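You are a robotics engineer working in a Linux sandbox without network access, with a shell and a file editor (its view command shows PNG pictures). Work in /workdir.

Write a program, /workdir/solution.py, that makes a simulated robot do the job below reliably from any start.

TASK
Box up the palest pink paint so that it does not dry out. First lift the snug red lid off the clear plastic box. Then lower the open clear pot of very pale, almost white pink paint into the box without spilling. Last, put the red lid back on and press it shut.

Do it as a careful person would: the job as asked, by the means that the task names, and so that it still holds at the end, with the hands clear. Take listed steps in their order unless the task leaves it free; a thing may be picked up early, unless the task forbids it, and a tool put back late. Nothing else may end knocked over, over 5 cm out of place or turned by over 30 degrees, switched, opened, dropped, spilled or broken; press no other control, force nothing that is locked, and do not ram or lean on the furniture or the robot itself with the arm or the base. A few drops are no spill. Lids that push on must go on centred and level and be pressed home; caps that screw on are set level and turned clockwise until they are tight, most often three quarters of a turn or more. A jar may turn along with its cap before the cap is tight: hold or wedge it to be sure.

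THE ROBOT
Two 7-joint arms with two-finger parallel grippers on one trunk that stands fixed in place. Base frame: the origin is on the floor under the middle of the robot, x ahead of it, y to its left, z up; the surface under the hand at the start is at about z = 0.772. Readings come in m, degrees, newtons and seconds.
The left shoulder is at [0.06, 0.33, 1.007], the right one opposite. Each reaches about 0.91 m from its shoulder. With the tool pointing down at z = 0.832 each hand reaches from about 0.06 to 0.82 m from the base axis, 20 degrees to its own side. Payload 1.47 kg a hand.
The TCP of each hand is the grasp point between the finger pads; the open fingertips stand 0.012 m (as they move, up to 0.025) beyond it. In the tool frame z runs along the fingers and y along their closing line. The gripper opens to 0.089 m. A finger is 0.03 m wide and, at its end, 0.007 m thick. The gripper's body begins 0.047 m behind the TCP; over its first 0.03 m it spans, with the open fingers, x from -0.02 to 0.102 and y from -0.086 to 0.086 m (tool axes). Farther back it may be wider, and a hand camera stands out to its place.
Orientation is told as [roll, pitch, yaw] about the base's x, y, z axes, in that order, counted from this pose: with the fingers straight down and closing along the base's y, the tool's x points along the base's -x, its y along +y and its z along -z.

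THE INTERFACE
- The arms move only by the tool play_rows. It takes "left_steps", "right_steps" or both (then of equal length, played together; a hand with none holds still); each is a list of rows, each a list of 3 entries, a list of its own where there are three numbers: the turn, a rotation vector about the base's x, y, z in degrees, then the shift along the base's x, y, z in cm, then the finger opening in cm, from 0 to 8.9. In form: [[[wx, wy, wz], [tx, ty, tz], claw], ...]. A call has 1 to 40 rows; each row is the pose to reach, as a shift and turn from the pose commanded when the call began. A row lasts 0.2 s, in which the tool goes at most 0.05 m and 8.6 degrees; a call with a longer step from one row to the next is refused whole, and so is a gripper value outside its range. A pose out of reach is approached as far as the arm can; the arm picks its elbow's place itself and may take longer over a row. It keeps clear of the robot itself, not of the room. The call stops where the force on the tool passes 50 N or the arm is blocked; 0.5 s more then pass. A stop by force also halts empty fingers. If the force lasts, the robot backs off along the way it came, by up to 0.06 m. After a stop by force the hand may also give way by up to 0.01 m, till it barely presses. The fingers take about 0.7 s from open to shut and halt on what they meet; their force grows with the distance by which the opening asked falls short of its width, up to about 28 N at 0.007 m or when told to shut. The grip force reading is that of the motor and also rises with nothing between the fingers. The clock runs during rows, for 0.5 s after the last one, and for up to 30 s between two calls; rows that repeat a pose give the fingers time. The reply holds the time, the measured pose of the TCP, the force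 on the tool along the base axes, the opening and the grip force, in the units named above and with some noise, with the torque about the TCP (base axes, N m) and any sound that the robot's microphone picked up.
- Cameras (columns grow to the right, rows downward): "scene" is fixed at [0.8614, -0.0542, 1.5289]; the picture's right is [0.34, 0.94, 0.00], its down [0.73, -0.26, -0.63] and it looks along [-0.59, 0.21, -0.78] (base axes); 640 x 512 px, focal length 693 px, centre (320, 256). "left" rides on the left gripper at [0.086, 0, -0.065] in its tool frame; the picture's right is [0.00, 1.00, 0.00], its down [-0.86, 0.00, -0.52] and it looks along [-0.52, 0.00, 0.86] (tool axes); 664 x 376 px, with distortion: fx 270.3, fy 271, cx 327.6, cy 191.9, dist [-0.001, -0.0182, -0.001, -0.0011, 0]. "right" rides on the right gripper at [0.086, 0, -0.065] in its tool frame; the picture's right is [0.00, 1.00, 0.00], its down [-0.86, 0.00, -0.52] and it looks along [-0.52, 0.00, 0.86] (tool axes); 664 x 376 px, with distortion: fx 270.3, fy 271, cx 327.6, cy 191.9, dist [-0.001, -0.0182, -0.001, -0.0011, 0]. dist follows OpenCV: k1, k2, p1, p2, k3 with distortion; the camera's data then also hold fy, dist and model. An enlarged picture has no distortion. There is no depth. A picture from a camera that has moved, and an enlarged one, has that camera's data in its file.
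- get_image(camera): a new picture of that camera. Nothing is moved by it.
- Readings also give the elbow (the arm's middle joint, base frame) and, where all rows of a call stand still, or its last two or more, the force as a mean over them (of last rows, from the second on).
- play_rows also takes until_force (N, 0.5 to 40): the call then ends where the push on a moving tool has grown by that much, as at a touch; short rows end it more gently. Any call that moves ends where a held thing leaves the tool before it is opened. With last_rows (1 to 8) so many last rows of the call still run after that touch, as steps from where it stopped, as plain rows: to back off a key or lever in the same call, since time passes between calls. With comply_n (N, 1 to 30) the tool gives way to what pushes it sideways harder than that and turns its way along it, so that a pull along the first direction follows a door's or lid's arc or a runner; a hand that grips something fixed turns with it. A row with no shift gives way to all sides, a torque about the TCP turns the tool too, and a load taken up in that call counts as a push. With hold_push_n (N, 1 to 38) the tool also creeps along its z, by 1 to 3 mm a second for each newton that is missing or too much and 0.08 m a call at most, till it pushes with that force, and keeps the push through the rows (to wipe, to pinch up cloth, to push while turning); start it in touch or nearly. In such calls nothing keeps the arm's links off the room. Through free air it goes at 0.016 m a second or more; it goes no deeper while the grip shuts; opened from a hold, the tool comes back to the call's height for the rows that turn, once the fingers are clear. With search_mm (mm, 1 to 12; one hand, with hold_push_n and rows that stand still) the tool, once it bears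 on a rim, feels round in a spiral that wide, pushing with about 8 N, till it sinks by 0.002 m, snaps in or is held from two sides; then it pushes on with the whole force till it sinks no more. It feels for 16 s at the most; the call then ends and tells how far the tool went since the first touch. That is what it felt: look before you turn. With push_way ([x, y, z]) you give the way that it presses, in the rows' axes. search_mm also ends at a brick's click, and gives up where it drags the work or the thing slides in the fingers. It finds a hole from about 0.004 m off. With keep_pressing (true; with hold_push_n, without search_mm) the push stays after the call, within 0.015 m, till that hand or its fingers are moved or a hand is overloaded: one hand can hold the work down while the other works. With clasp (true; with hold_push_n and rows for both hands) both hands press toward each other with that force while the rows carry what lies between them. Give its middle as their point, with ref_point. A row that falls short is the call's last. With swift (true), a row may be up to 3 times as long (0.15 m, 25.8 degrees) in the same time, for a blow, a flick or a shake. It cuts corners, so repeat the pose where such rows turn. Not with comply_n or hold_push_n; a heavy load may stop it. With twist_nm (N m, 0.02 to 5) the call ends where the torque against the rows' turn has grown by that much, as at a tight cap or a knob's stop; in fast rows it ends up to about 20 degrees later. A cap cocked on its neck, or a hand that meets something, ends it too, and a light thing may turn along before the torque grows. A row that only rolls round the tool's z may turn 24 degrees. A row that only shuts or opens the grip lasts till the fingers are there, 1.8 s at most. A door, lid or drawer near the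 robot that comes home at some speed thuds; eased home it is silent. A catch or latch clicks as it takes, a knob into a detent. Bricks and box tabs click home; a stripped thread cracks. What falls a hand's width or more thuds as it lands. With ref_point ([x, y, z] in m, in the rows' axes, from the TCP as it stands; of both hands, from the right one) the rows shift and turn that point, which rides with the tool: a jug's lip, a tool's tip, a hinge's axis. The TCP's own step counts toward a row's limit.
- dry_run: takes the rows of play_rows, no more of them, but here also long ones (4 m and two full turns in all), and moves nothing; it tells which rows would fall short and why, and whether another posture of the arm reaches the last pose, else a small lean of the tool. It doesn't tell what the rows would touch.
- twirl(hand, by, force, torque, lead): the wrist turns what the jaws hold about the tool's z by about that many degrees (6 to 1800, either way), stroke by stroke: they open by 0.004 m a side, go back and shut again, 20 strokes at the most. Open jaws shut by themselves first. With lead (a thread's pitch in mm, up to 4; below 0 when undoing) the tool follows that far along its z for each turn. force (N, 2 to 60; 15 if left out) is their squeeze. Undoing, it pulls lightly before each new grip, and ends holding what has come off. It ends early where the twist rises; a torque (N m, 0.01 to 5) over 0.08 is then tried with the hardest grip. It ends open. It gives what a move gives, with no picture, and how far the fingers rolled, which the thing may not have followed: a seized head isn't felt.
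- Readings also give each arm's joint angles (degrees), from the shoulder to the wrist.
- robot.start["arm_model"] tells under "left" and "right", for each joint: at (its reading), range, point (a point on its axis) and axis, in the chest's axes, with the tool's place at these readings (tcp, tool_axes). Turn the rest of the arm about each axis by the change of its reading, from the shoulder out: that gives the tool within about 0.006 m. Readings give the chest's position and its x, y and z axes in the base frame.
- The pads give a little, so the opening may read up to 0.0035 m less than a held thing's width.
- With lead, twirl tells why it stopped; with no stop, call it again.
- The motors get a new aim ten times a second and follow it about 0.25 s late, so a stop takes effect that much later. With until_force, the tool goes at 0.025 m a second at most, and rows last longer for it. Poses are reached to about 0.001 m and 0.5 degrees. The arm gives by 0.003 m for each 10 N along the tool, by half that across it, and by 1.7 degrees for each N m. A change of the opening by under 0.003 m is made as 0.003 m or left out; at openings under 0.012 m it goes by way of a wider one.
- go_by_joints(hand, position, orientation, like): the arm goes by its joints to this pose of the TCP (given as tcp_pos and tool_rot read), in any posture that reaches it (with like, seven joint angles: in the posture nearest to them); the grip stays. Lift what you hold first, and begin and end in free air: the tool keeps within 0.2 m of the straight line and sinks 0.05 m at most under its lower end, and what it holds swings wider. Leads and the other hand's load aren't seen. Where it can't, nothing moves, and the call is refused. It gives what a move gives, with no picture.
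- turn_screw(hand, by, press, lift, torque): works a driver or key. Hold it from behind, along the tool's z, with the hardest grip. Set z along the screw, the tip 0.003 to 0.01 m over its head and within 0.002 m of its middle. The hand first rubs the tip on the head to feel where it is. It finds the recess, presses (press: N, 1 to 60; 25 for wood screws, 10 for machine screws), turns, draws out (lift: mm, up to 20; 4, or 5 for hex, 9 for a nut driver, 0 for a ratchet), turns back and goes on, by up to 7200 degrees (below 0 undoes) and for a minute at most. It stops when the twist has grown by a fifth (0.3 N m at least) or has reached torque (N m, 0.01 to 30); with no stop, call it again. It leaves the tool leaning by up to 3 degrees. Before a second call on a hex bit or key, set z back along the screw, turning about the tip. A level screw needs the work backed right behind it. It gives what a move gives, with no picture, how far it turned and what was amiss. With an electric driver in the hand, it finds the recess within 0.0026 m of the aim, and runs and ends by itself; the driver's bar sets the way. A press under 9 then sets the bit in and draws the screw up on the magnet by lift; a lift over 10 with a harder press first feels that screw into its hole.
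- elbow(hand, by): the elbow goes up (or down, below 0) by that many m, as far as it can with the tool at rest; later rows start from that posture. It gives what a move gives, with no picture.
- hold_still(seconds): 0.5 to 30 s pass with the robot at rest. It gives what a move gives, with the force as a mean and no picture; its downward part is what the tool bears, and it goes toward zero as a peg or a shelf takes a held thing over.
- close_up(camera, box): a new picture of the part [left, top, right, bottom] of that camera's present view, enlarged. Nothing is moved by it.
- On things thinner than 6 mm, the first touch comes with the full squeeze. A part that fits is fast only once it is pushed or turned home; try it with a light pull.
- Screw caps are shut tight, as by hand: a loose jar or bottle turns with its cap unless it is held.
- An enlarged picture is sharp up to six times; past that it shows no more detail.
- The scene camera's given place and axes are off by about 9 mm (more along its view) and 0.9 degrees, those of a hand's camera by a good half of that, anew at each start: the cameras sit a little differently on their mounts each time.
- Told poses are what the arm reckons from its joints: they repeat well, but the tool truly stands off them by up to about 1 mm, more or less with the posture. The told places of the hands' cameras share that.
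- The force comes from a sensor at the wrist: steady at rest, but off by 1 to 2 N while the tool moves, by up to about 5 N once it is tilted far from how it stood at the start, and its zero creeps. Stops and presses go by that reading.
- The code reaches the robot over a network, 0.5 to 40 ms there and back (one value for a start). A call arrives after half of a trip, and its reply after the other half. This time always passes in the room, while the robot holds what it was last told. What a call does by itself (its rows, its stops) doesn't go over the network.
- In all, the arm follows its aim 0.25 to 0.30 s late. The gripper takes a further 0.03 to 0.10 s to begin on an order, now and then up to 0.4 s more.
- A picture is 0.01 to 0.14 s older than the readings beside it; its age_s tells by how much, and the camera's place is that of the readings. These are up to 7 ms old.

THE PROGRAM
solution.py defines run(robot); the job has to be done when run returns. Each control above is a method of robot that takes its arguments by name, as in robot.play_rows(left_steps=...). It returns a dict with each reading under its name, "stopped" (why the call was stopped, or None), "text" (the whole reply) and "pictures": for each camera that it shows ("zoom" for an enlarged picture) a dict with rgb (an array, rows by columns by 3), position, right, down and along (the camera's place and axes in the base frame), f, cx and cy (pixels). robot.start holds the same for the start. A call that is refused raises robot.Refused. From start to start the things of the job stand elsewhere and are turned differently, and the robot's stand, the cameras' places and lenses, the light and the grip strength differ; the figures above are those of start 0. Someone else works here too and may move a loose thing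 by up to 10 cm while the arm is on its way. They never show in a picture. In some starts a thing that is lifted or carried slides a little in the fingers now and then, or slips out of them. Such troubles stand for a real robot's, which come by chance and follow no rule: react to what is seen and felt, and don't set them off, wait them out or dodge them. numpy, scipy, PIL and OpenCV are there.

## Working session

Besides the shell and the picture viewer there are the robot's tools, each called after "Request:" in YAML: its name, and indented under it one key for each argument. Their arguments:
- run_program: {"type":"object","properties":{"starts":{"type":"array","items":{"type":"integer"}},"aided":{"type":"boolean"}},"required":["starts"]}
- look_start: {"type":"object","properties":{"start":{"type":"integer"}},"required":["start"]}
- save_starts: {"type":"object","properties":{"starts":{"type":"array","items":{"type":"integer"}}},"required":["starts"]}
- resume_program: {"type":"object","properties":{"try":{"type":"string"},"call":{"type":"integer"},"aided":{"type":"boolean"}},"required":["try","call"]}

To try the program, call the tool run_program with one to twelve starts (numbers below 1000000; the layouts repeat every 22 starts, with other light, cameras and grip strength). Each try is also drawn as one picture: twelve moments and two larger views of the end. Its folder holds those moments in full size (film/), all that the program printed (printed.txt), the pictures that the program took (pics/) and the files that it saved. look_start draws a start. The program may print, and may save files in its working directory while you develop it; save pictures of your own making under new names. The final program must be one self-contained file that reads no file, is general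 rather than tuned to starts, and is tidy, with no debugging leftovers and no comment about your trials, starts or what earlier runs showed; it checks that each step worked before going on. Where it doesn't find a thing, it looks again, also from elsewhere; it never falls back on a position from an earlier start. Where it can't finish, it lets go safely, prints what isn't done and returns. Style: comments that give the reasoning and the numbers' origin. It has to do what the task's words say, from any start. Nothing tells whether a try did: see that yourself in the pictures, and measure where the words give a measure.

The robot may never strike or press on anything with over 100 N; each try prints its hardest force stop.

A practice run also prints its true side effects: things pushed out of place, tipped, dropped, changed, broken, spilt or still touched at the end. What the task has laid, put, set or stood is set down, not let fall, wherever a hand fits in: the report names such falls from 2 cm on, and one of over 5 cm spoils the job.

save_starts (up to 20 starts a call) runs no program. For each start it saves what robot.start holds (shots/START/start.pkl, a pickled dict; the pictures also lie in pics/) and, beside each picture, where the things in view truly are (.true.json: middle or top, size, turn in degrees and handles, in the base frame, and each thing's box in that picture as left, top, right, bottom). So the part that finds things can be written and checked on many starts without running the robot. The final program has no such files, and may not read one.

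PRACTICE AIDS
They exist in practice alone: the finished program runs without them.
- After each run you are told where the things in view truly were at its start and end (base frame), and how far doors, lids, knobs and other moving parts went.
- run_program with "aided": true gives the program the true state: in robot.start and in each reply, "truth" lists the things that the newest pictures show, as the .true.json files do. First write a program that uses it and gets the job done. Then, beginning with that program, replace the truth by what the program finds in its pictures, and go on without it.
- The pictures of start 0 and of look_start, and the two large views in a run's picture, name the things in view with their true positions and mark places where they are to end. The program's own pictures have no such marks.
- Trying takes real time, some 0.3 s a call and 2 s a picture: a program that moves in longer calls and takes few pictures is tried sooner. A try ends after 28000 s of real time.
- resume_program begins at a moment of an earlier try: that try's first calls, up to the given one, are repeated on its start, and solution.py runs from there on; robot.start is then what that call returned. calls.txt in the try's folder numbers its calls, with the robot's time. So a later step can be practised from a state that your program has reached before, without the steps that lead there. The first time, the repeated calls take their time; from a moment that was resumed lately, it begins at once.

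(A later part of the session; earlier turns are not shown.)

```bash
cd /workdir; for s in 48 64 67 66 60; do echo "=== $s"; awk '/INJECT/{c=22} c>0{print; c--}' runs/026_start$s/trace.txt | grep -vE "drop_grip|locate_lid [lr] |lies_in|find_lid" | cut -c1-150 | sed 's/  */ /g' | head -34; done | head -130
```

```text
=== 48
 INJECT A off 0.110 [0.579, -0.109, 0.785] 3
 fit measure_box 17 RIM [580.4 -0.4 830.0 -0.2 0.1 0.1] vs guess [-0.4 -0.0 0.1 -0.2 0.0 0.2] [0.96] 
 55 72.8 grip_pot l [668.9 110.1 929.8 -0.4 0.0 90.0] F [-0.2, 0.6, 0.3] w 0.089 
 paint grip_pot 18 [671.0 110.5 818.0 0.0 0.0 0.0]
 57 74.0 grip_pot l [670.6 110.8 869.5 -0.3 0.0 90.0] F [-0.4, 0.3, 0.3] w 0.089 
 paint grip_pot 19 [672.0 111.0 818.0 0.0 0.0 0.0]
 59 77.3 grip_pot l [671.7 110.9 804.7 -0.3 0.0 90.0] F [0.2, 0.5, 0.0] w 0.089 
 60 78.6 grip_pot l [671.6 110.8 804.7 -0.2 0.0 90.0] F [0.3, 0.4, 0.1] w 0.0656 
 61 83.0 lower_pot_in l [591.7 -0.4 884.6 -0.3 0.0 90.0] F [0.3, 0.5, -1.4] w 0.0656 
 TRUE pot [0.592, 0.0, 0.879] yaw 0.0 tilt 0
 62 87.0 lower_pot_in l [591.7 -0.2 808.8 -0.2 0.0 90.0] F [0.0, 0.6, -1.3] w 0.0656 STOP stopped in row 18 (left hand): the force on t 
 TRUE pot [0.592, 0.0, 0.803] yaw 0.0 tilt 0
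 63 88.2 lower_pot_in l [591.8 -0.1 808.9 -0.2 0.0 90.0] F [0.0, 0.5, 0.2] w 0.0819 
 64 89.5 lower_pot_in l [592.3 -0.2 869.2 -0.3 0.0 90.0] F [0.2, 0.6, -0.2] w 0.0819 
 65 90.7 put_pot_in l [591.1 -0.3 959.2 -0.2 0.0 89.9] F [0.7, 0.4, -0.7] w 0.0819 
 fit measure_box 20 RIM [580.2 -0.3 829.9 -0.3 0.0 0.1] vs guess [-0.2 0.0 -0.1 -0.1 -0.0 -0.0] [0.95] 
 INJECT B off 0.051 [0.583, -0.041, 0.814] 48
 TRUE lid [0.586, -0.043, 0.812] yaw 4.0 tilt 44
 90 114.2 pinch_lid l [585.5 -12.3 911.9 0.5 0.0 -176.6] F [0.0, 0.9, 0.6] w 0.032 
 fit lid_still_there 28 LID [586.5 -44.0 810.3 44.4 0.6 3.4] vs guess [-0.1 -0.5 -0.1 -0.6 0.1 -0.4] [0.9] 
 92 115.2 pinch_lid l [585.0 -13.4 870.2 0.0 -0.3 -176.6] F [0.3, 0.6, 0.3] w 0.032 
 93 116.8 pinch_lid l [585.3 -13.5 861.5 0.1 -0.3 -176.6] F [0.2, 0.5, 0.2] w 0.032 
 94 117.9 pinch_lid l [585.5 -13.6 862.9 0.4 -0.2 -176.6] F [0.5, 0.6, 2.7] w 0.0205 
 95 119.8 park_lid l [577.4 -63.8 833.5 0.0 2.9 179.8] F [0.2, 0.4, 0.1] w 0.0 STOP stopped in row 6 (left hand): the held thing 
 TRUE lid [0.583, -0.116, 0.785] yaw 11.0 tilt 3
 INJECT B off 0.079 [0.581, -0.052, 0.811] 42
121 142.6 pinch_lid l [581.6 -18.9 908.4 0.1 -0.1 -178.9] F [-0.2, 0.8, -0.3] w 0.032 
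 fit lid_still_there 36 LID [581.9 -51.8 808.8 41.9 0.7 0.6] vs guess [0.1 -1.0 -0.1 -0.5 0.2 -0.4] [0.93] 
123 143.7 pinch_lid l [582.5 -19.3 867.5 0.0 -0.1 -179.5] F [0.2, 0.8, 0.7] w 0.032 
124 145.2 pinch_lid l [582.6 -18.9 857.8 0.0 -0.2 -179.4] F [0.1, 1.1, 0.3] w 0.032 
125 146.3 pinch_lid l [582.9 -19.3 861.0 0.4 0.0 -179.4] F [-0.9, 2.0, 4.6] w 0.0205 
 TRUE lid [0.582, -0.05, 0.812] yaw 1.0 tilt 44
126 148.3 park_lid l [577.9 -64.4 833.9 0.1 3.1 -179.8] F [-0.4, 0.9, -0.1] w 0.0 STOP stopped in row 6 (left hand): the held thing 
 TRUE lid [0.582, -0.122, 0.785] yaw 6.0 tilt 3
=== 64
 INJECT A off 0.088 [0.589, 0.121, 0.812] 44
 54 77.5 pinch_lid r [585.5 90.9 910.9 0.1 -0.2 176.1] F [0.2, 0.0, -0.1] w 0.032 
 fit lid_still_there 17 LID [586.2 121.7 810.2 -43.5 0.4 -3.4] vs guess [-1.1 0.2 0.2 0.8 0.0 0.4] [0.92] 
 56 78.5 pinch_lid r [583.8 90.8 870.4 0.0 -0.1 176.6] F [0.0, 0.3, 0.2] w 0.032 
 57 80.1 pinch_lid r [584.5 91.4 860.1 0.0 -0.1 176.6] F [0.1, 0.1, -0.3] w 0.032 
 58 81.2 pinch_lid r [585.2 91.8 863.6 -0.4 0.0 176.7] F [0.3, 0.5, 2.0] w 0.0204 
 TRUE lid [0.588, 0.122, 0.813] yaw -3.0 tilt 46
 59 83.4 park_lid r [574.3 141.7 835.6 0.0 3.3 -178.9] F [0.0, 0.0, -0.3] w 0.0 STOP stopped in row 6 (right hand): the held thing 
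 TRUE lid [0.583, 0.215, 0.785] yaw -7.0 tilt 3
 fit measure_box 20 RIM [578.2 49.1 830.5 0.0 -0.0 1.3] vs guess [-0.1 -0.2 0.0 0.0 -0.1 -0.1] [0.98] 
 INJECT B off 0.083 [0.582, 0.13, 0.81] 41
103 135.4 pinch_lid r [582.0 95.8 908.5 -0.1 -0.2 180.0] F [0.0, 0.2, 0.0] w 0.032 
 fit lid_still_there 30 LID [579.6 129.0 809.0 -41.1 -0.0 0.1] vs guess [-1.4 0.6 0.0 0.6 -0.2 -0.2] [0.91] 
105 136.4 pinch_lid r [580.3 95.7 867.8 -0.1 -0.2 179.9] F [0.7, 0.0, -0.3] w 0.032 
106 138.0 pinch_lid r [580.0 96.1 858.2 -0.1 -0.2 180.0] F [-0.1, 0.0, -0.2] w 0.032 
107 139.1 pinch_lid r [580.6 96.2 861.1 -0.5 -0.1 179.9] F [-0.3, -0.9, 3.5] w 0.02 
 TRUE lid [0.582, 0.128, 0.811] yaw 0.0 tilt 43
108 141.1 park_lid r [574.7 139.7 834.5 0.2 3.2 -178.7] F [0.1, -0.1, -0.7] w 0.0127 
 TRUE lid [0.577, 0.18, 0.795] yaw 1.0 tilt 14
109 143.6 park_lid r [575.6 140.8 814.8 -0.5 3.3 -178.7] F [0.0, -0.2, 1.1] w 0.012 STOP stopped in row 9 (right hand): the force on t 
 TRUE lid [0.578, 0.184, 0.785] yaw 1.0 tilt 3
 INJECT B off 0.081 [0.594, 0.122, 0.811] 43
 TRUE lid [0.596, 0.124, 0.811] yaw -7.0 tilt 42
 TRUE lid [0.598, 0.126, 0.81] yaw -7.0 tilt 41
133 164.9 pinch_lid r [592.8 93.0 907.0 0.4 -0.2 174.0] F [0.0, 0.2, -0.2] w 0.032 
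 fit lid_still_there 37 LID [596.2 126.6 808.9 -40.1 0.1 -5.8] vs guess [-0.6 0.7 1.6 1.2 -0.0 0.1] [0.91] 
135 165.9 pinch_lid r [592.8 94.2 866.2 0.4 -0.1 174.1] F [0.2, -0.2, -0.5] w 0.032 
136 167.4 pinch_lid r [592.7 93.4 857.1 0.4 -0.1 174.1] F [0.0, 0.1, -0.3] w 0.032 
137 168.6 pinch_lid r [593.2 96.2 862.1 0.1 0.1 174.0] F [-0.9, 1.0, 5.3] w 0.016 
 TRUE lid [0.599, 0.131, 0.816] yaw -6.0 tilt 31
138 170.6 park_lid r [574.2 141.4 835.1 0.0 3.2 -178.7] F [-0.1, -0.3, 0.7] w 0.0133 
 TRUE lid [0.577, 0.181, 0.796] yaw 1.0 tilt 17
139 173.1 park_lid r [574.8 141.9 815.7 -0.1 3.6 -178.6] F [-0.3, 0.2, 0.8] w 0.012 STOP stopped in row 9 (right hand): the force on t 
 TRUE lid [0.577, 0.185, 0.786] yaw 1.0 tilt 4
=== 67
 INJECT A off 0.079 [0.537, 0.029, 0.811] 41
 TRUE lid [0.539, 0.031, 0.81] yaw -3.0 tilt 40
 54 72.1 pinch_lid r [535.0 -1.5 908.4 0.2 0.1 176.7] F [0.0, -0.1, 0.1] w 0.032 
 fit lid_still_there 17 LID [538.8 30.6 809.6 -40.0 0.8 -3.1] vs guess [1.3 0.5 -0.2 1.0 0.2 0.2] [0.91] 
 56 73.1 pinch_lid r [536.3 -2.0 866.6 0.2 0.1 176.7] F [-0.2, -0.1, 0.3] w 0.032 
 57 74.7 pinch_lid r [536.2 -1.9 857.1 0.3 0.1 176.8] F [0.0, 0.1, -0.1] w 0.032 
 58 76.2 pinch_lid r [537.1 -1.3 861.4 0.1 0.2 176.7] F [-2.4, -1.7, 6.3] w 0.016 
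 TRUE lid [0.541, 0.035, 0.817] yaw -3.0 tilt 30
 59 78.2 park_lid r [526.4 39.9 834.5 -0.3 3.4 -179.7] F [0.2, -0.1, 1.1] w 0.0133 
 TRUE lid [0.53, 0.081, 0.797] yaw 0.0 tilt 17
 60 80.6 park_lid r [527.0 40.2 814.5 -0.4 3.6 -179.6] F [-0.2, -0.2, 0.6] w 0.012 STOP stopped in row 9 (right hand): the force on t 
 TRUE lid [0.53, 0.084, 0.786] yaw 0.0 tilt 4
 INJECT B off 0.056 [0.538, 0.014, 0.813] 47
100 129.4 pinch_lid r [534.5 -14.7 916.0 0.2 -0.2 176.5] F [0.0, -0.1, -0.3] w 0.032 
 fit lid_still_there 29 LID [536.9 16.0 812.9 -45.7 0.8 -3.6] vs guess [0.4 0.6 0.2 0.5 -0.1 0.1] [0.91] 
102 130.4 pinch_lid r [534.6 -14.1 874.3 0.3 -0.3 176.5] F [0.1, 0.1, -0.1] w 0.032 
103 132.0 pinch_lid r [534.8 -14.0 864.6 0.2 -0.2 176.5] F [0.1, -0.1, 0.0] w 0.032 
 TRUE lid [0.537, 0.017, 0.813] yaw -4.0 tilt 45
104 133.1 pinch_lid r [535.2 -13.5 867.0 0.0 -0.1 176.5] F [0.8, 1.3, 2.2] w 0.014 
 TRUE lid [0.537, 0.026, 0.827] yaw -3.0 tilt 21
105 134.3 park_lid r [525.8 39.4 885.2 0.3 3.2 -179.1] F [0.0, 0.7, 0.1] w 0.0 STOP stopped in row 5 (right hand): the held thing 
 TRUE lid [0.54, 0.022, 0.814] yaw 2.0 tilt 40
 TRUE lid [0.534, 0.026, 0.811] yaw -2.0 tilt 42
 INJECT B off 0.027 [0.531, -0.019, 0.836] 16
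141 169.8 pinch_lid r [531.1 -55.3 926.2 14.8 -1.7 178.7] F [0.0, 0.2, -0.1] w 0.0248 
 fit lid_still_there 38 LID [530.9 -19.9 834.8 -16.2 0.8 -1.4] vs guess [0.1 1.2 0.2 -1.3 -0.7 -0.3] [0.91] 
143 170.9 pinch_lid r [529.7 -61.8 877.0 0.0 -0.2 178.5] F [0.3, -0.2, -0.3] w 0.0248 
144 172.5 pinch_lid r [530.0 -61.7 871.5 0.0 -0.2 178.5] F [0.0, 0.0, 0.2] w 0.0248 STOP stopped in row 5 (right hand): the force on t 
145 173.6 pinch_lid r [530.1 -61.9 872.8 -0.1 -0.1 178.5] F [0.1, -0.4, 2.9] w 0.0127 
 TRUE lid [0.531, -0.02, 0.836] yaw -1.0 tilt 13
146 174.3 lay_lid_on r [529.3 -62.1 884.3 0.0 -0.3 178.5] F [0.2, 0.1, -0.6] w 0.0127 
 TRUE lid [0.53, -0.02, 0.848] yaw -1.0 tilt 13
147 175.3 align_lid r [529.8 -95.3 889.0 0.0 -0.2 -179.4] F [0.6, 0.1, -0.6] w 0.0127 
 TRUE lid [0.529, -0.054, 0.853] yaw 1.0 tilt 13
=== 66
 INJECT A off 0.052 [0.488, -0.015, 0.813] 46
 54 70.0 pinch_lid l [485.9 13.9 913.4 0.0 0.0 -175.6] F [0.2, -0.1, 0.2] w 0.032 
 fit lid_still_there 17 LID [488.7 -17.1 811.5 45.0 0.3 4.3] vs guess [0.3 -0.3 -0.4 -0.6 0.2 -0.2] [0.91] 
 56 71.0 pinch_lid l [485.5 13.5 871.5 0.0 0.0 -175.6] F [0.2, -0.4, 0.1] w 0.032 
 57 72.5 pinch_lid l [486.1 13.9 862.6 0.0 0.0 -175.7] F [0.0, -0.2, -0.1] w 0.032 
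 58 73.6 pinch_lid l [486.4 13.5 864.0 0.3 0.1 -175.6] F [0.0, -0.8, 2.1] w 0.0204 
 59 75.5 park_lid l [478.1 -43.3 835.0 0.1 3.2 179.6] F [0.2, -0.5, -0.5] w 0.0124 
 TRUE lid [0.479, -0.083, 0.795] yaw 0.0 tilt 15
 60 77.9 park_lid l [478.8 -42.5 815.3 0.3 3.3 179.6] F [-0.2, -0.1, 0.5] w 0.012 STOP stopped in row 9 (left hand): the force on th 
 TRUE lid [0.479, -0.085, 0.786] yaw 0.0 tilt 3
 TRUE lid [0.478, -0.088, 0.785] yaw -2.0 tilt 3
 fit measure_box 19 RIM [481.0 49.0 831.9 -0.2 0.0 -0.2] vs guess [-0.1 0.1 -0.2 -0.1 0.1 0.1] [0.98] 
 INJECT B off 0.035 [0.482, 0.015, 0.836] 18
 TRUE lid [0.484, 0.013, 0.835] yaw 3.0 tilt 17
101 126.1 pinch_lid l [483.2 52.1 919.3 -0.2 0.1 -176.8] F [0.0, -0.3, -0.1] w 0.032 
 fit lid_still_there 29 LID [485.2 12.1 834.1 17.1 0.4 3.5] vs guess [-0.4 0.6 0.0 -1.4 -0.5 0.5] [0.9] 
103 127.9 pinch_lid l [482.4 52.4 877.3 -0.2 0.1 -176.8] F [0.1, -0.2, 0.0] w 0.032 
104 129.4 pinch_lid l [482.7 52.7 871.5 -0.1 0.1 -176.8] F [0.3, -0.4, 0.3] w 0.032 STOP stopped in row 5 (left hand): the force on th 
105 130.5 pinch_lid l [482.8 52.7 872.0 -0.1 0.1 -176.8] F [-0.3, 0.1, 2.5] w 0.012 
 TRUE lid [0.485, 0.011, 0.839] yaw 3.0 tilt 5
106 132.6 park_lid l [479.3 -43.2 835.0 0.1 3.5 179.9] F [0.3, -0.1, -0.1] w 0.012 
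 TRUE lid [0.481, -0.085, 0.802] yaw 0.0 tilt 6
107 135.1 park_lid l [478.9 -42.8 815.1 0.3 3.7 179.8] F [0.1, 0.0, 0.9] w 0.012 STOP stopped in row 9 (left hand): the force on th 
 TRUE lid [0.481, -0.085, 0.786] yaw 0.0 tilt 3
```

```bash
cd /workdir && ls && wc -l src/*.py && cat build.sh && cat src/b_hand.py
```

```text
build.sh
crop.py
dev
last.sh
mk.sh
mont.py
pics
runs
shots
solution.py
src
start0
summ.py
tile.py
  293 src/a_vision.py
  112 src/b_hand.py
  473 src/c_job.py
   15 src/x_b.py
   18 src/x_c.py
   23 src/x_drop.py
    9 src/x_exp.py
   71 src/z_dev.py
 1014 total
#!/bin/bash
# build.sh [extra dev parts...]
cd /workdir/src; cat a_vision.py b_hand.py c_job.py "$@" > ../solution.py; python3 -c "import ast;ast.parse(open('../solution.py').read())"


# -------------------------------------------------------------------------------------- moving

OPEN, SHUT = 8.9, 0.0       # finger openings in cm
CLEAR_Z = 0.92              # with the TCP this high, the fingertips pass over everything on the table


class Hand:
    """One arm with its gripper and camera."""

    def __init__(self, robot, name):
        self.robot, self.name = robot, name
        self.side = 1 if name == 'left' else -1
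        self.camera = Camera()
        self.opening = OPEN
        self.reply = robot.start
        # Rows count from the pose last commanded, so that is tracked; the measured one lags by a millimetre.
        self.aim = self.measured()

    def read(self, what):
        return np.array(self.reply[f'{self.name}_{what}'])

    def measured(self):
        return self.unwound(np.r_[self.read('tcp_pos'), self.read('tool_rot')])

    def width(self):
        return float(self.read('gripper_width'))

    def heard(self, sound):
        return sound in str(self.reply.get('heard', ''))

    def unwound(self, target):
        """The pose with its yaw in the one turn that the wrist can make: -50 to 310 degrees to its own side."""
        return np.r_[target[:5], self.side * ((self.side * target[5] + 50) % 360 - 50)]

    def path(self, stops, step, turn):
        poses = [self.aim]
        for stop in map(self.unwound, stops):
            way = stop - poses[-1]
            count = int(np.ceil(max(np.linalg.norm(way[:3]) / step, np.linalg.norm(way[3:]) / turn, 1)))
            poses += list(np.linspace(poses[-1], stop, count + 1)[1:])
        return poses[1:]

    def rows(self, poses):
        back = rotation(self.aim[3:]).T
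        return {f'{self.name}_steps': [
            [Rotation.from_matrix(rotation(row[3:]) @ back).as_rotvec(degrees=True).tolist(),
             (100 * (row[:3] - self.aim[:3])).tolist(), self.opening] for row in poses]}

    def go(self, *stops, opening=None, step=0.04, turn=7.5, rest=0, **options):
        """Move through the poses by step m and turn degrees a row. False if stopped or out of reach."""
        self.opening = self.opening if opening is None else opening
        poses = self.path(stops, step, turn)
        poses += poses[-1:] * rest
        # A call's rotation vectors must stay under half a turn, which 23 rows do.
        for part in np.array_split(poses, np.ceil(len(poses) / 23)):
            self.reply = self.robot.play_rows(**self.rows(part), **options)
            if self.reply['stopped'] or any('out of reach' in key for key in self.reply):
                self.aim = self.measured()
                return False
            self.aim = part[-1]
        return True

    def shift(self, rise, **options):
        return self.go(self.aim + pose(z=rise), **options)

    def drawn_in(self, target):
        """The pose, moved toward the shoulder if its wrist would be over 0.71 m from it, the arm's stretch."""
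        wrist = place(np.array([0, 0, 0.26]), target) - [0.06, self.side * 0.33, 1.007]
        excess = 1 - np.sqrt(0.71 ** 2 - wrist[2] ** 2) / np.hypot(*wrist[:2])
        return target - pose(*(wrist[:2] * max(excess, 0)))

    def travel(self, target, **options):
        """Go up, across and down, clear of the things on the table."""
        z = max(CLEAR_Z, min(self.aim[2], target[2]))
        corners = [self.drawn_in(at_height(end, z)) for end in (self.aim, target) if end[2] < z - 0.005]
        return self.go(*corners, target, **options)

    def touch(self, target, force, step=0.002):
        """Creep toward the pose till something pushes back with that force. False if nothing does."""
        return not self.go(target, step=step, until_force=force) and 'force' in (self.reply['stopped'] or '')

    def grip(self, opening):
        self.go(self.aim, opening=opening, rest=1)
        return self.width()

    def reaches(self, *stops):
        return 'every row is in reach' in self.robot.dry_run(**self.rows(self.path(stops, 0.3, 45)))

    def swing(self, target, posture):
        """Go to a high pose by the joints, to arrive near that posture. The tool may sag by 0.05 m on the way."""
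        if self.aim[2] < 0.98:
            self.go(self.drawn_in(at_height(self.aim, 1.0)))
        try:
            self.reply = self.robot.go_by_joints(hand=self.name, position=target[:3].tolist(),
                                                 orientation=target[3:].tolist(), like=posture)
            self.aim = self.measured()
        except self.robot.Refused:
            self.go(target)

    def stand_aside(self):
        """Wait high on the hand's own side, with every joint far from its ends."""
        self.swing(pose(0.5, self.side * 0.36, 1.05, yaw=self.side * 90), [20, 10, -20, 100, 5, 70, -90])

    def look(self):
        return View(self.robot.get_image(camera=self.name)['pictures'][self.name], self.camera)

    def look_at(self, thing, yaw=180, pitch=15, aside=0.0):
        """Look from 0.17 m above, where a thing of the lid's size lies between fingers and picture's edge."""
        self.travel(self.drawn_in(compose(pose(*thing[:3], pitch=pitch, yaw=yaw), pose(-0.02, aside, 0.17))))
        return self.look()
```

```bash
cd /workdir && sed -n 1,420p src/c_job.py
```

```text
# ------------------------------------------------------------------------------------- the job

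class Unfinished(Exception):
    """A step failed for good."""


# The holder's poses in the box's frame. It comes in 22 degrees above the level, which keeps its body
# off the table, and takes the side walls 27 mm above the table, below the lid's skirt.
HOLD_HIGH = pose(-0.120, 0, 0.0885, pitch=68, yaw=180)
HOLD_NEAR = pose(-0.112, 0, -0.0135, pitch=68, yaw=180)
HOLD = pose(-0.060, 0, -0.0325, pitch=68, yaw=180)
HOLD_POSTURE = [57, -5, 6, 150, -97, 57, 140]   # elbow out and wrist bent, so that it can go straight in

# The lid is wider than the jaws open, so the worker pinches its raised border (12 mm wide, 4 mm high)
# on a long side. Nearly shut fingers end 25.5 mm beyond the TCP; the lid's sunken top is at 4.5 mm.
BORDER_Y = 0.043
FINGERS_ON_LID_Z = 0.030
ASTRIDE = 2.4               # cm: leaves 6 mm on either side of the border
LID_LIFT = 0.024            # the lid's far flap reaches 19 mm below the box's rim
PARK_Y = 0.135              # leaves 4 cm between lid and box, room for a finger

POT_GRIP_Z = TABLE_Z + 0.033    # above the pot's centre of gravity, below its lip
POT_LIFT = 0.08                 # the box is 61 mm tall, and the pot may sag in the grip


class Job:
    def __init__(self, robot):
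        self.robot = robot
        self.hands = [Hand(robot, 'left'), Hand(robot, 'right')]
        self.worker, self.holder = self.hands
        self.box = self.lid = self.pot = self.box_at_first = None
        self.way_out = []       # while the box is held: the holder's poses from the grip back into the clear
        self.lid_is_shut = True

    # Finding things

    def scene(self):
        return View(self.robot.get_image(camera='scene')['pictures']['scene'], Camera())

    def spot_box(self):
        """Get both arms out of the way and find the red lid roughly, with whichever camera shows it best."""
        for hand in sorted(self.hands, key=lambda hand: -hand.side * hand.aim[1]):
            hand.stand_aside()
        views = [self.scene()]
        for hand in self.hands * 2:
            for view in views:
                found = find_lid(view, ON_BOX)
                if found and found.support[0] > 0.3:
                    self.lid = red_patch(view, LID_ON_BOX_Z)
                    return
            views = [hand.look(), hand.look_at(pose(0.55, hand.side * 0.1, 0.92), yaw=0, pitch=0)]
            hand.stand_aside()
        raise Unfinished('no red lid is to be seen')

    def calibrate(self, hand):
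        """See the shut lid from three sides, which tells its place and the camera's mount error apart."""
        for _ in range(3):
            views, places = [], []
            for yaw, pitch, aside in ((0, 0, 0.05), (90, 0, 0), (180, 20, 0)):
                views.append(hand.look_at(self.lid, hand.side * yaw, pitch, hand.side * aside))
                found = find_lid(views[-1], ON_BOX)
                if found:
                    self.lid = level(found.pose, LID_ON_BOX_Z)
                    places.append(self.lid)
            if places:
                found = fit(LID, views, np.median(places, 0), STANDING, reach=48, camera=hand.camera)
                if found.support.min() > 0.6:
                    self.lid = found.pose
                    return views
            hand.camera.error = pose()      # the views disagree: the box may have been moved meanwhile
        raise Unfinished(f'the {hand.name} camera gives no steady sight of the lid')

    def survey(self):
        """Find lid and pot, and make the hand that is nearer to the pot the worker."""
        self.spot_box()
        views = []
        for hand in self.hands:
            views += self.calibrate(hand)
            hand.stand_aside()
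        self.box_at_first = self.lid
        self.pot = find_paint(views, self.lid, 0.5, witnesses=2)
        for hand in self.hands:
            if self.pot is None:
                self.pot = self.search_pot(hand, self.lid + pose(0.05, hand.side * 0.15), 0.4)
                hand.stand_aside()
        if self.pot is None:
            raise Unfinished('no pot of almost white paint is to be seen')
        if self.pot[1] < 0:
            self.holder, self.worker = self.hands

    def search_pot(self, hand, near, within):
        """Look round a place from more and more sides and from higher up, till two views agree on the pot."""
        views = []
        for yaw, pitch, rise in ((60, 0, 0.03), (120, 15, 0.03), (180, 20, 0.08), (0, 0, 0.1)):
            views.append(hand.look_at(pose(near[0], near[1], PAINT_Z + rise), hand.side * yaw, pitch))
            found = find_paint(views, near, within, witnesses=2)
            if found is not None:
                return found
        return None

    def locate_lid(self, hand):
        """Look down on where the lid was last seen, and follow it up if it lies elsewhere."""
        beside = iter((0.12, -0.24, 0.12))
        for _ in range(6):
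            aimed = level(self.lid, max(self.lid[2], 0.81))
            found = find_lid(hand.look_at(aimed)) or find_lid(self.scene())
            if found is None:
                self.lid = aimed + pose(y=next(beside, 0))
                continue
            self.lid = found.pose
            self.lid[2] = np.clip(self.lid[2], LID_ON_TABLE_Z - 0.005, LID_ON_BOX_Z + 0.04)
            if found.support[0] > 0.65 and apart(self.lid, aimed) < 0.03 and max(found.doubt[:3]) < 0.001:
                return
        raise Unfinished('the lid is lost from sight')

    def lid_still_there(self, hand):
        """Refine the lid's pose from a new picture; False if it no longer lies where it did."""
        if self.lid_is_shut:
            found = fit(LID, [hand.look()], level(self.lid, LID_ON_BOX_Z), STANDING)
        else:
            found = fit(LID, [hand.look()], self.lid, LOOSE)
        if found.support[0] < 0.6 or apart(found.pose, self.lid) > 0.006:
            return False
        self.lid = found.pose
        return True

    def measure_box(self):
        """Refine the open box's pose from its rim in the holder's picture."""
        found = fit(RIM, [self.holder.look()], self.box, pose(0.005, 0.005, 0.001, 0.3, 0.3, 3))
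        if found.support[0] > 0.7:
            self.box = found.pose

    # Holding the box

    def hold_box(self):
        holder = self.holder
        for _ in range(4):
            self.locate_lid(holder)
            self.lid = level(self.lid, LID_ON_BOX_Z)
            holder.swing(at_height(compose(self.lid, HOLD_HIGH), 1.0), HOLD_POSTURE)
            if all(holder.go(compose(self.lid, stop)) and self.lid_still_there(holder)
                   for stop in (HOLD_HIGH, HOLD_NEAR)):
                self.way_out = [compose(self.lid, stop) for stop in (HOLD, HOLD_NEAR, HOLD_HIGH)]
                arrived = holder.go(*self.way_out[1::-1], step=0.01, until_force=4)
                # The box is 79 mm wide at that height.
                if arrived and abs(holder.grip(SHUT) - 0.079) < 0.005 and self.lid_still_there(holder):
                    self.box = self.lid
                    return
                self.release_box()
            holder.stand_aside()
        raise Unfinished('the box could not be gripped')

    def release_box(self):
        self.holder.grip(OPEN)
        self.holder.go(*self.way_out[1:], step=0.02)
        self.way_out = []

    def make_room(self):
        """Slide the box away from a lid that lies so near that no finger fits between them."""
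        side = self.worker.side
        gap = -side * relative(self.box, compose(self.lid, pose(y=side * BORDER_Y)))[1]
        missing = PARK_Y - BORDER_Y - gap
        if gap > 0 and missing > 0.01:
            self.holder.go(self.holder.aim + pose(y=side * missing), step=0.008)
            self.box = self.box + pose(y=side * missing)
            self.measure_box()

    def tie_cameras(self):
        """Make the holder's camera agree with the worker's on the shut lid.

        Each arm has its own error of about a millimetre, as much as the lid has play on the box.
        From here on all poses are the worker's, and the holder's camera is a fixed one among them.
        """
        worker = self.worker
        views = [worker.look_at(self.lid)]
        # Nearly the pose in which the lid will be brought back, and it shows the whole lid.
        worker.go(compose(self.lid, pose(0, worker.side * BORDER_Y, 0.07, yaw=180)), opening=ASTRIDE)
        views += [worker.look(), self.holder.look()]
        found = fit(LID, views[1:2], level(self.lid, LID_ON_BOX_Z), STANDING, reach=32)
        tied = fit(LID, views[2:], found.pose, FIXED, reach=32, camera=self.holder.camera)
        if min(found.support[0], tied.support[0]) < 0.5:
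            raise Unfinished('the two hand cameras disagree about the lid')
        self.box = self.lid = found.pose
        pot = find_paint(views, self.pot, 0.13)
        self.pot = self.pot if pot is None else pot

    # Moving the lid

    def lid_lies_on_table(self):
        return self.lid[2] < LID_ON_TABLE_Z + 0.008

    def lid_leans(self):
        return tilt(self.lid) > 15

    def has_lid(self):
        return self.worker.opening == SHUT and 0.007 < self.worker.width() < 0.023

    def drop_grip(self):
        """Open the fingers just off the lid's border and draw them up."""
        self.worker.grip(ASTRIDE - 0.2)
        self.worker.shift(0.03, step=0.015)

    def over_border(self, along, side):
        """The tool's pose astride a long side of the lid, that far from its middle."""
        if self.lid_leans():
            # Upright fingers take the high edge across its diagonal, 6 mm deep, and partly right it as they shut.
            edge = compose(self.lid, pose(along, side * BORDER_Y))
            return level(edge, edge[2] + 0.021) + pose(yaw=180)
        return compose(self.lid, pose(along, side * BORDER_Y, FINGERS_ON_LID_Z, yaw=180))

    def pinch_lid(self):
        """Take the lid by its border from wherever it lies. False if that failed and it must be found anew."""
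        worker = self.worker
        offset = relative(self.box, self.lid)[1]
        side = worker.side
        if self.lid_leans():
            side = np.sign(self.lid[3])
        elif self.lid_lies_on_table():
            self.make_room()
        elif abs(offset) > 0.005:
            side = -np.sign(offset)     # the other side overhangs the box and would tip at a touch
        # A loose lid hangs best from its middle; a shut one is pulled nearer to the holder, for less leverage.
        for along in (-0.03,) if self.lid_is_shut else (0.0, -0.025, -0.045):
            if worker.reaches(self.over_border(along, side) + pose(z=0.075)):
                break
        hover = self.over_border(along, side) + pose(z=0.05)
        if not (worker.travel(hover, opening=ASTRIDE + 0.8 * self.lid_leans()) and self.lid_still_there(worker)):
            return False
        grip = self.over_border(along, side)
        worker.go(grip + pose(z=0.009))
        # The fingers feel for the top of a lid that lies flat; a leaning one would give way.
        if self.lid_leans():
            worker.touch(grip, 2.2)
        elif not worker.touch(grip - pose(z=0.008), 2.2):
            return False
        worker.grip(SHUT)
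        if not self.has_lid():
            self.drop_grip()
            return False
        if self.lid_leans():
            self.lid = compose(worker.aim, relative(pose(along, side * BORDER_Y, FINGERS_ON_LID_Z, yaw=180), pose()))
        return True

    def pull_lid_off(self):
        """Pull the pinched lid straight up while the holder presses the box down with 12 N. True if it came off."""
        worker, holder = self.worker, self.holder
        standing, box_width = holder.aim, holder.width()
        idle = holder.read('ft_force')[2]
        holder.shift(-0.004, step=0.002, rest=1)
        holder.shift(-0.0005 * np.clip(12 - (holder.read('ft_force')[2] - idle), 0, 10), step=0.002, rest=1)
        worker.shift(LID_LIFT, step=0.003)
        self.lid = self.lid + pose(z=LID_LIFT)
        popped = worker.heard('pop')
        holder.go(standing)
        if abs(holder.width() - box_width) > 0.003:
            raise Unfinished('the box slid in the holding hand')
        self.lid_is_shut = not (popped or (self.has_lid() and worker.read('ft_force')[2] > -4))
        return not self.lid_is_shut

    def parking_place(self):
        """Beside the box: where the lid is already, else clear of the pot and toward where the box first stood."""
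        def drawback(spot):
            # The lid's half size and the pot's radius add up to 119 x 83 mm; the fingers want 60 mm more.
            clearance = np.linalg.norm(np.maximum(abs(relative(spot, self.pot)[:2]) - [0.119, 0.083], 0))
            return 5 * max(0.06 - clearance, 0) + apart(spot, self.box_at_first) - 0.05 * apart(spot, self.pot)
        # On the table the lid rests on its far flap, which lifts that end by 3.3 degrees.
        spots = [compose(level(self.box, LID_ON_TABLE_Z), pose(y=y, pitch=-3.3)) for y in (PARK_Y, -PARK_Y)]
        if abs(relative(self.box, self.lid)[1]) > 0.055:
            return min(spots, key=lambda spot: apart(spot, self.lid))
        return min(spots, key=drawback)

    def park_lid(self):
        """Lay the pinched lid beside the box; a push of 5 N lays a drooping one flat."""
        worker = self.worker
        down = compose(self.parking_place(), relative(self.lid, worker.aim))
        z = self.box[2] + LID_LIFT + FINGERS_ON_LID_Z
        if self.has_lid() and worker.go(at_height(worker.aim, z), at_height(down, z), down + pose(z=0.02), step=0.025):
            self.lid = self.parking_place()
            worker.touch(down - pose(z=0.006), 5, step=0.003)
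        self.drop_grip()

    def take_lid_off(self):
        for _ in range(7):
            if self.pinch_lid():
                if not self.lid_is_shut or self.pull_lid_off():
                    self.park_lid()
                else:
                    self.drop_grip()
            self.locate_lid(self.worker)
            self.lid_is_shut &= apart(self.lid, self.box) < 0.005 and self.lid[2] < self.box[2] + 0.006
            if self.lid_lies_on_table():
                self.measure_box()
                return
        raise Unfinished('the lid would not come off the box')

    def align_lid(self, grip, height):
        """Bring the held lid level and centred to that height over its seat; it may have slid in the pinch.

        Takes and gives the tool's pose in the lid's frame.
        """
        worker = self.worker
        target = compose(self.box, pose(z=height))
        for _ in range(4):
            worker.go(compose(target, grip), step=0.025)
            if not self.has_lid():
                break
            found = fit(LID, [worker.look(), self.holder.look()], target, LOOSE, reach=32)
            seen_grip = relative(found.pose, worker.measured())
            if found.support.max() < 0.3 or tilt(seen_grip) > 20:    # the fingers hide up to half of the outline
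                break
            grip = seen_grip
            # The arm itself misses its aim by up to 1 mm and half a degree.
            error = relative(target, found.pose)
            if max(abs(error[:2])) < 0.001 and abs(error[2]) < 0.002 and tilt(error) < 1.5 and abs(error[5]) < 0.7:
                break
        return grip

    def lay_lid_on(self):
        """One go at carrying the pinched lid to the box and laying it into its seat."""
        worker = self.worker
        grip = relative(self.lid, worker.aim)
        worker.go(at_height(worker.aim, self.box[2] + LID_LIFT + FINGERS_ON_LID_Z), step=0.025)
        # First all clear, then with the skirt 3 mm over the rim.
        for height in (LID_LIFT + 0.004, 0.013):
            if self.has_lid():
                grip = self.align_lid(grip, height)
        if self.has_lid():
            # Until it is pressed, the lid rests 2 mm above its seat.
            self.lid = compose(self.box, pose(z=0.004))
            worker.touch(compose(self.lid, grip), 3, step=0.003)
        self.drop_grip()

    def lid_lies_in_seat(self):
        found = fit(LID, [self.worker.look(), self.holder.look()], compose(self.box, pose(z=0.002)), LOOSE)
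        error = relative(self.box, found.pose)
        if found.support.max() > 0.6 and error[2] < 0.0038 and tilt(error) < 1.8 and max(abs(error[:2])) < 0.003:
            self.lid = found.pose
            return True
        return False

    def press_lid(self):
        """Press on the middle with the shut fingertips, harder and harder, till the lid snaps home."""
        worker = self.worker
        middle = compose(self.box, pose(z=FINGERS_ON_LID_Z, yaw=180))
        worker.go(middle + pose(z=0.025), opening=SHUT, rest=3)
        worker.go(middle + pose(z=0.009))
        idle = worker.read('ft_force')[2]
        snapped = False
        if worker.touch(middle - pose(z=0.006), 2.5):
            # Arm, box and lid give by 0.65 mm a newton; the robot itself stops at 50 N.
            for _ in range(12):
                room = 46 - (worker.read('ft_force')[2] - idle)
                if snapped or room < 2:
                    break
                worker.shift(-0.0005 * min(room, 10), step=0.002, rest=1)
                snapped = worker.heard('snap')
        worker.go(middle + pose(z=0.04), step=0.01)
        found = fit(LID, [worker.look(), self.holder.look()], self.box, LOOSE)
        self.lid = found.pose
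        self.lid_is_shut = snapped or (found.support.max() > 0.6 and relative(self.box, self.lid)[2] < 0.0008)

    def put_lid_on(self):
        self.measure_box()
        for _ in range(10):
            self.locate_lid(self.worker)
            leaned = self.lid_leans()
            if not self.pinch_lid():
                continue
            if leaned:
                self.park_lid()
                continue
            self.lay_lid_on()
            if self.lid_lies_in_seat():
                self.press_lid()
                if self.lid_is_shut:
                    return
        raise Unfinished('the lid would not snap shut')

    # Moving the pot

    def grip_pot(self, dazzled):
        """Grip the pot from above, with the fingers passing along the box. False if it must be found anew."""
        worker = self.worker
        beside = relative(self.box, self.pot)
        yaw = self.box[5] + (worker.side * 90 if abs(beside[1]) > 0.09 and beside[0] < 0.13 else 180)

        def over_pot(z):
            return pose(self.pot[0], self.pot[1], z, pitch=pitch, yaw=yaw)

        # A tool that leans back toward the robot reaches farther.
        for pitch in (0, 15, 28):
            if worker.reaches(over_pot(CLEAR_Z + 0.01), over_pot(POT_GRIP_Z)):
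                break
        # The second look is with the fingertips 3 cm over the pot, as late as can be.
        for z, move in ((CLEAR_Z + 0.01, worker.travel), (POT_GRIP_Z + 0.065, worker.go)):
            if not move(over_pot(z), opening=OPEN):
                return False
            seen = find_paint([worker.look()], self.pot, 0.006)
            if seen is not None:
                self.pot = seen
            elif not dazzled:
                return False
        if worker.go(over_pot(POT_GRIP_Z + 0.04), over_pot(POT_GRIP_Z), step=0.01, until_force=4):
            worker.grip(SHUT)
            if self.has_pot():
                return True
        worker.grip(OPEN)
        return False

    def has_pot(self):
        return self.worker.opening == SHUT and 0.055 < self.worker.width() < 0.072     # it tapers from 68 mm

    def lower_pot_in(self):
        """Carry the gripped pot upright and slowly over the rim. True if it was felt to land on the box's floor."""
        worker = self.worker
        lifted, sink = worker.aim + pose(z=POT_LIFT), pose(z=POT_LIFT + 0.008)
        # The fingers go along the box, where they have room, and 12 mm away from the holder.
        spot = compose(self.box, pose(0.012))
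```

```bash
cd /workdir && sed -n 420,900p src/c_job.py
```

```text
        spot = compose(self.box, pose(0.012))
        above = pose(*spot[:2], lifted[2], pitch=lifted[4], yaw=spot[5] + worker.side * 90)
        landed = (worker.go(lifted, above, step=0.012, turn=4.5) and worker.touch(above - sink, 3, step=0.005)
                  and worker.aim[2] < POT_GRIP_Z + 0.025 and self.has_pot())
        if self.has_pot() and not landed:   # caught on something: back to where it stood
            worker.go(at_height(worker.aim, lifted[2]), lifted, step=0.012, turn=4.5)
            worker.touch(lifted - sink, 3, step=0.005)
        worker.grip(8.2)
        worker.shift(0.06, step=0.02)
        return landed

    def put_pot_in(self):
        worker = self.worker
        dazzled = False
        for _ in range(6):
            landed = self.grip_pot(dazzled) and self.lower_pot_in()
            worker.go(worker.drawn_in(at_height(worker.aim, 0.96)))
            if landed or find_paint([worker.look(), self.holder.look()], self.box, 0.04, PAINT_Z + 0.004) is not None:
                return
            found = self.search_pot(worker, self.pot, 0.25)
            if found is None:
                raise Unfinished('the pot is not to be seen standing upright')
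            # If it stands where it did, only glare can have hidden it from straight above.
            dazzled = apart(found, self.pot) < 0.005
            self.pot = found
        raise Unfinished('the pot could not be put into the box')

    # The end

    def let_go(self):
        """Set down what the worker may still hold, and take both hands away."""
        worker = self.worker
        if self.has_lid() or self.has_pot():
            worker.touch(at_height(worker.aim, POT_GRIP_Z - 0.005), 2.5, step=0.004)
            worker.grip(min(OPEN, 100 * worker.width() + 1.2))
        worker.stand_aside()
        if self.way_out:
            self.holder.go(self.way_out[0], step=0.008)     # takes the box back, if it was slid aside
            self.release_box()


def run(robot):
    job = Job(robot)
    steps = [('find the box and the pot', job.survey), ('hold the box', job.hold_box),
             ('find the lid with the other hand', job.tie_cameras), ('lift the lid off', job.take_lid_off),
             ('lower the pot into the box', job.put_pot_in), ('put the lid on and press it shut', job.put_lid_on)]
    try:
        while steps:
            steps[0][1]()
            steps.pop(0)
        print('Done: the pot is in the box and the lid is shut.')
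    except (Unfinished, robot.Refused) as reason:
        print(f'Stopped: {reason}. Not done: {"; ".join(name for name, _ in steps)}.')
    job.let_go()
```

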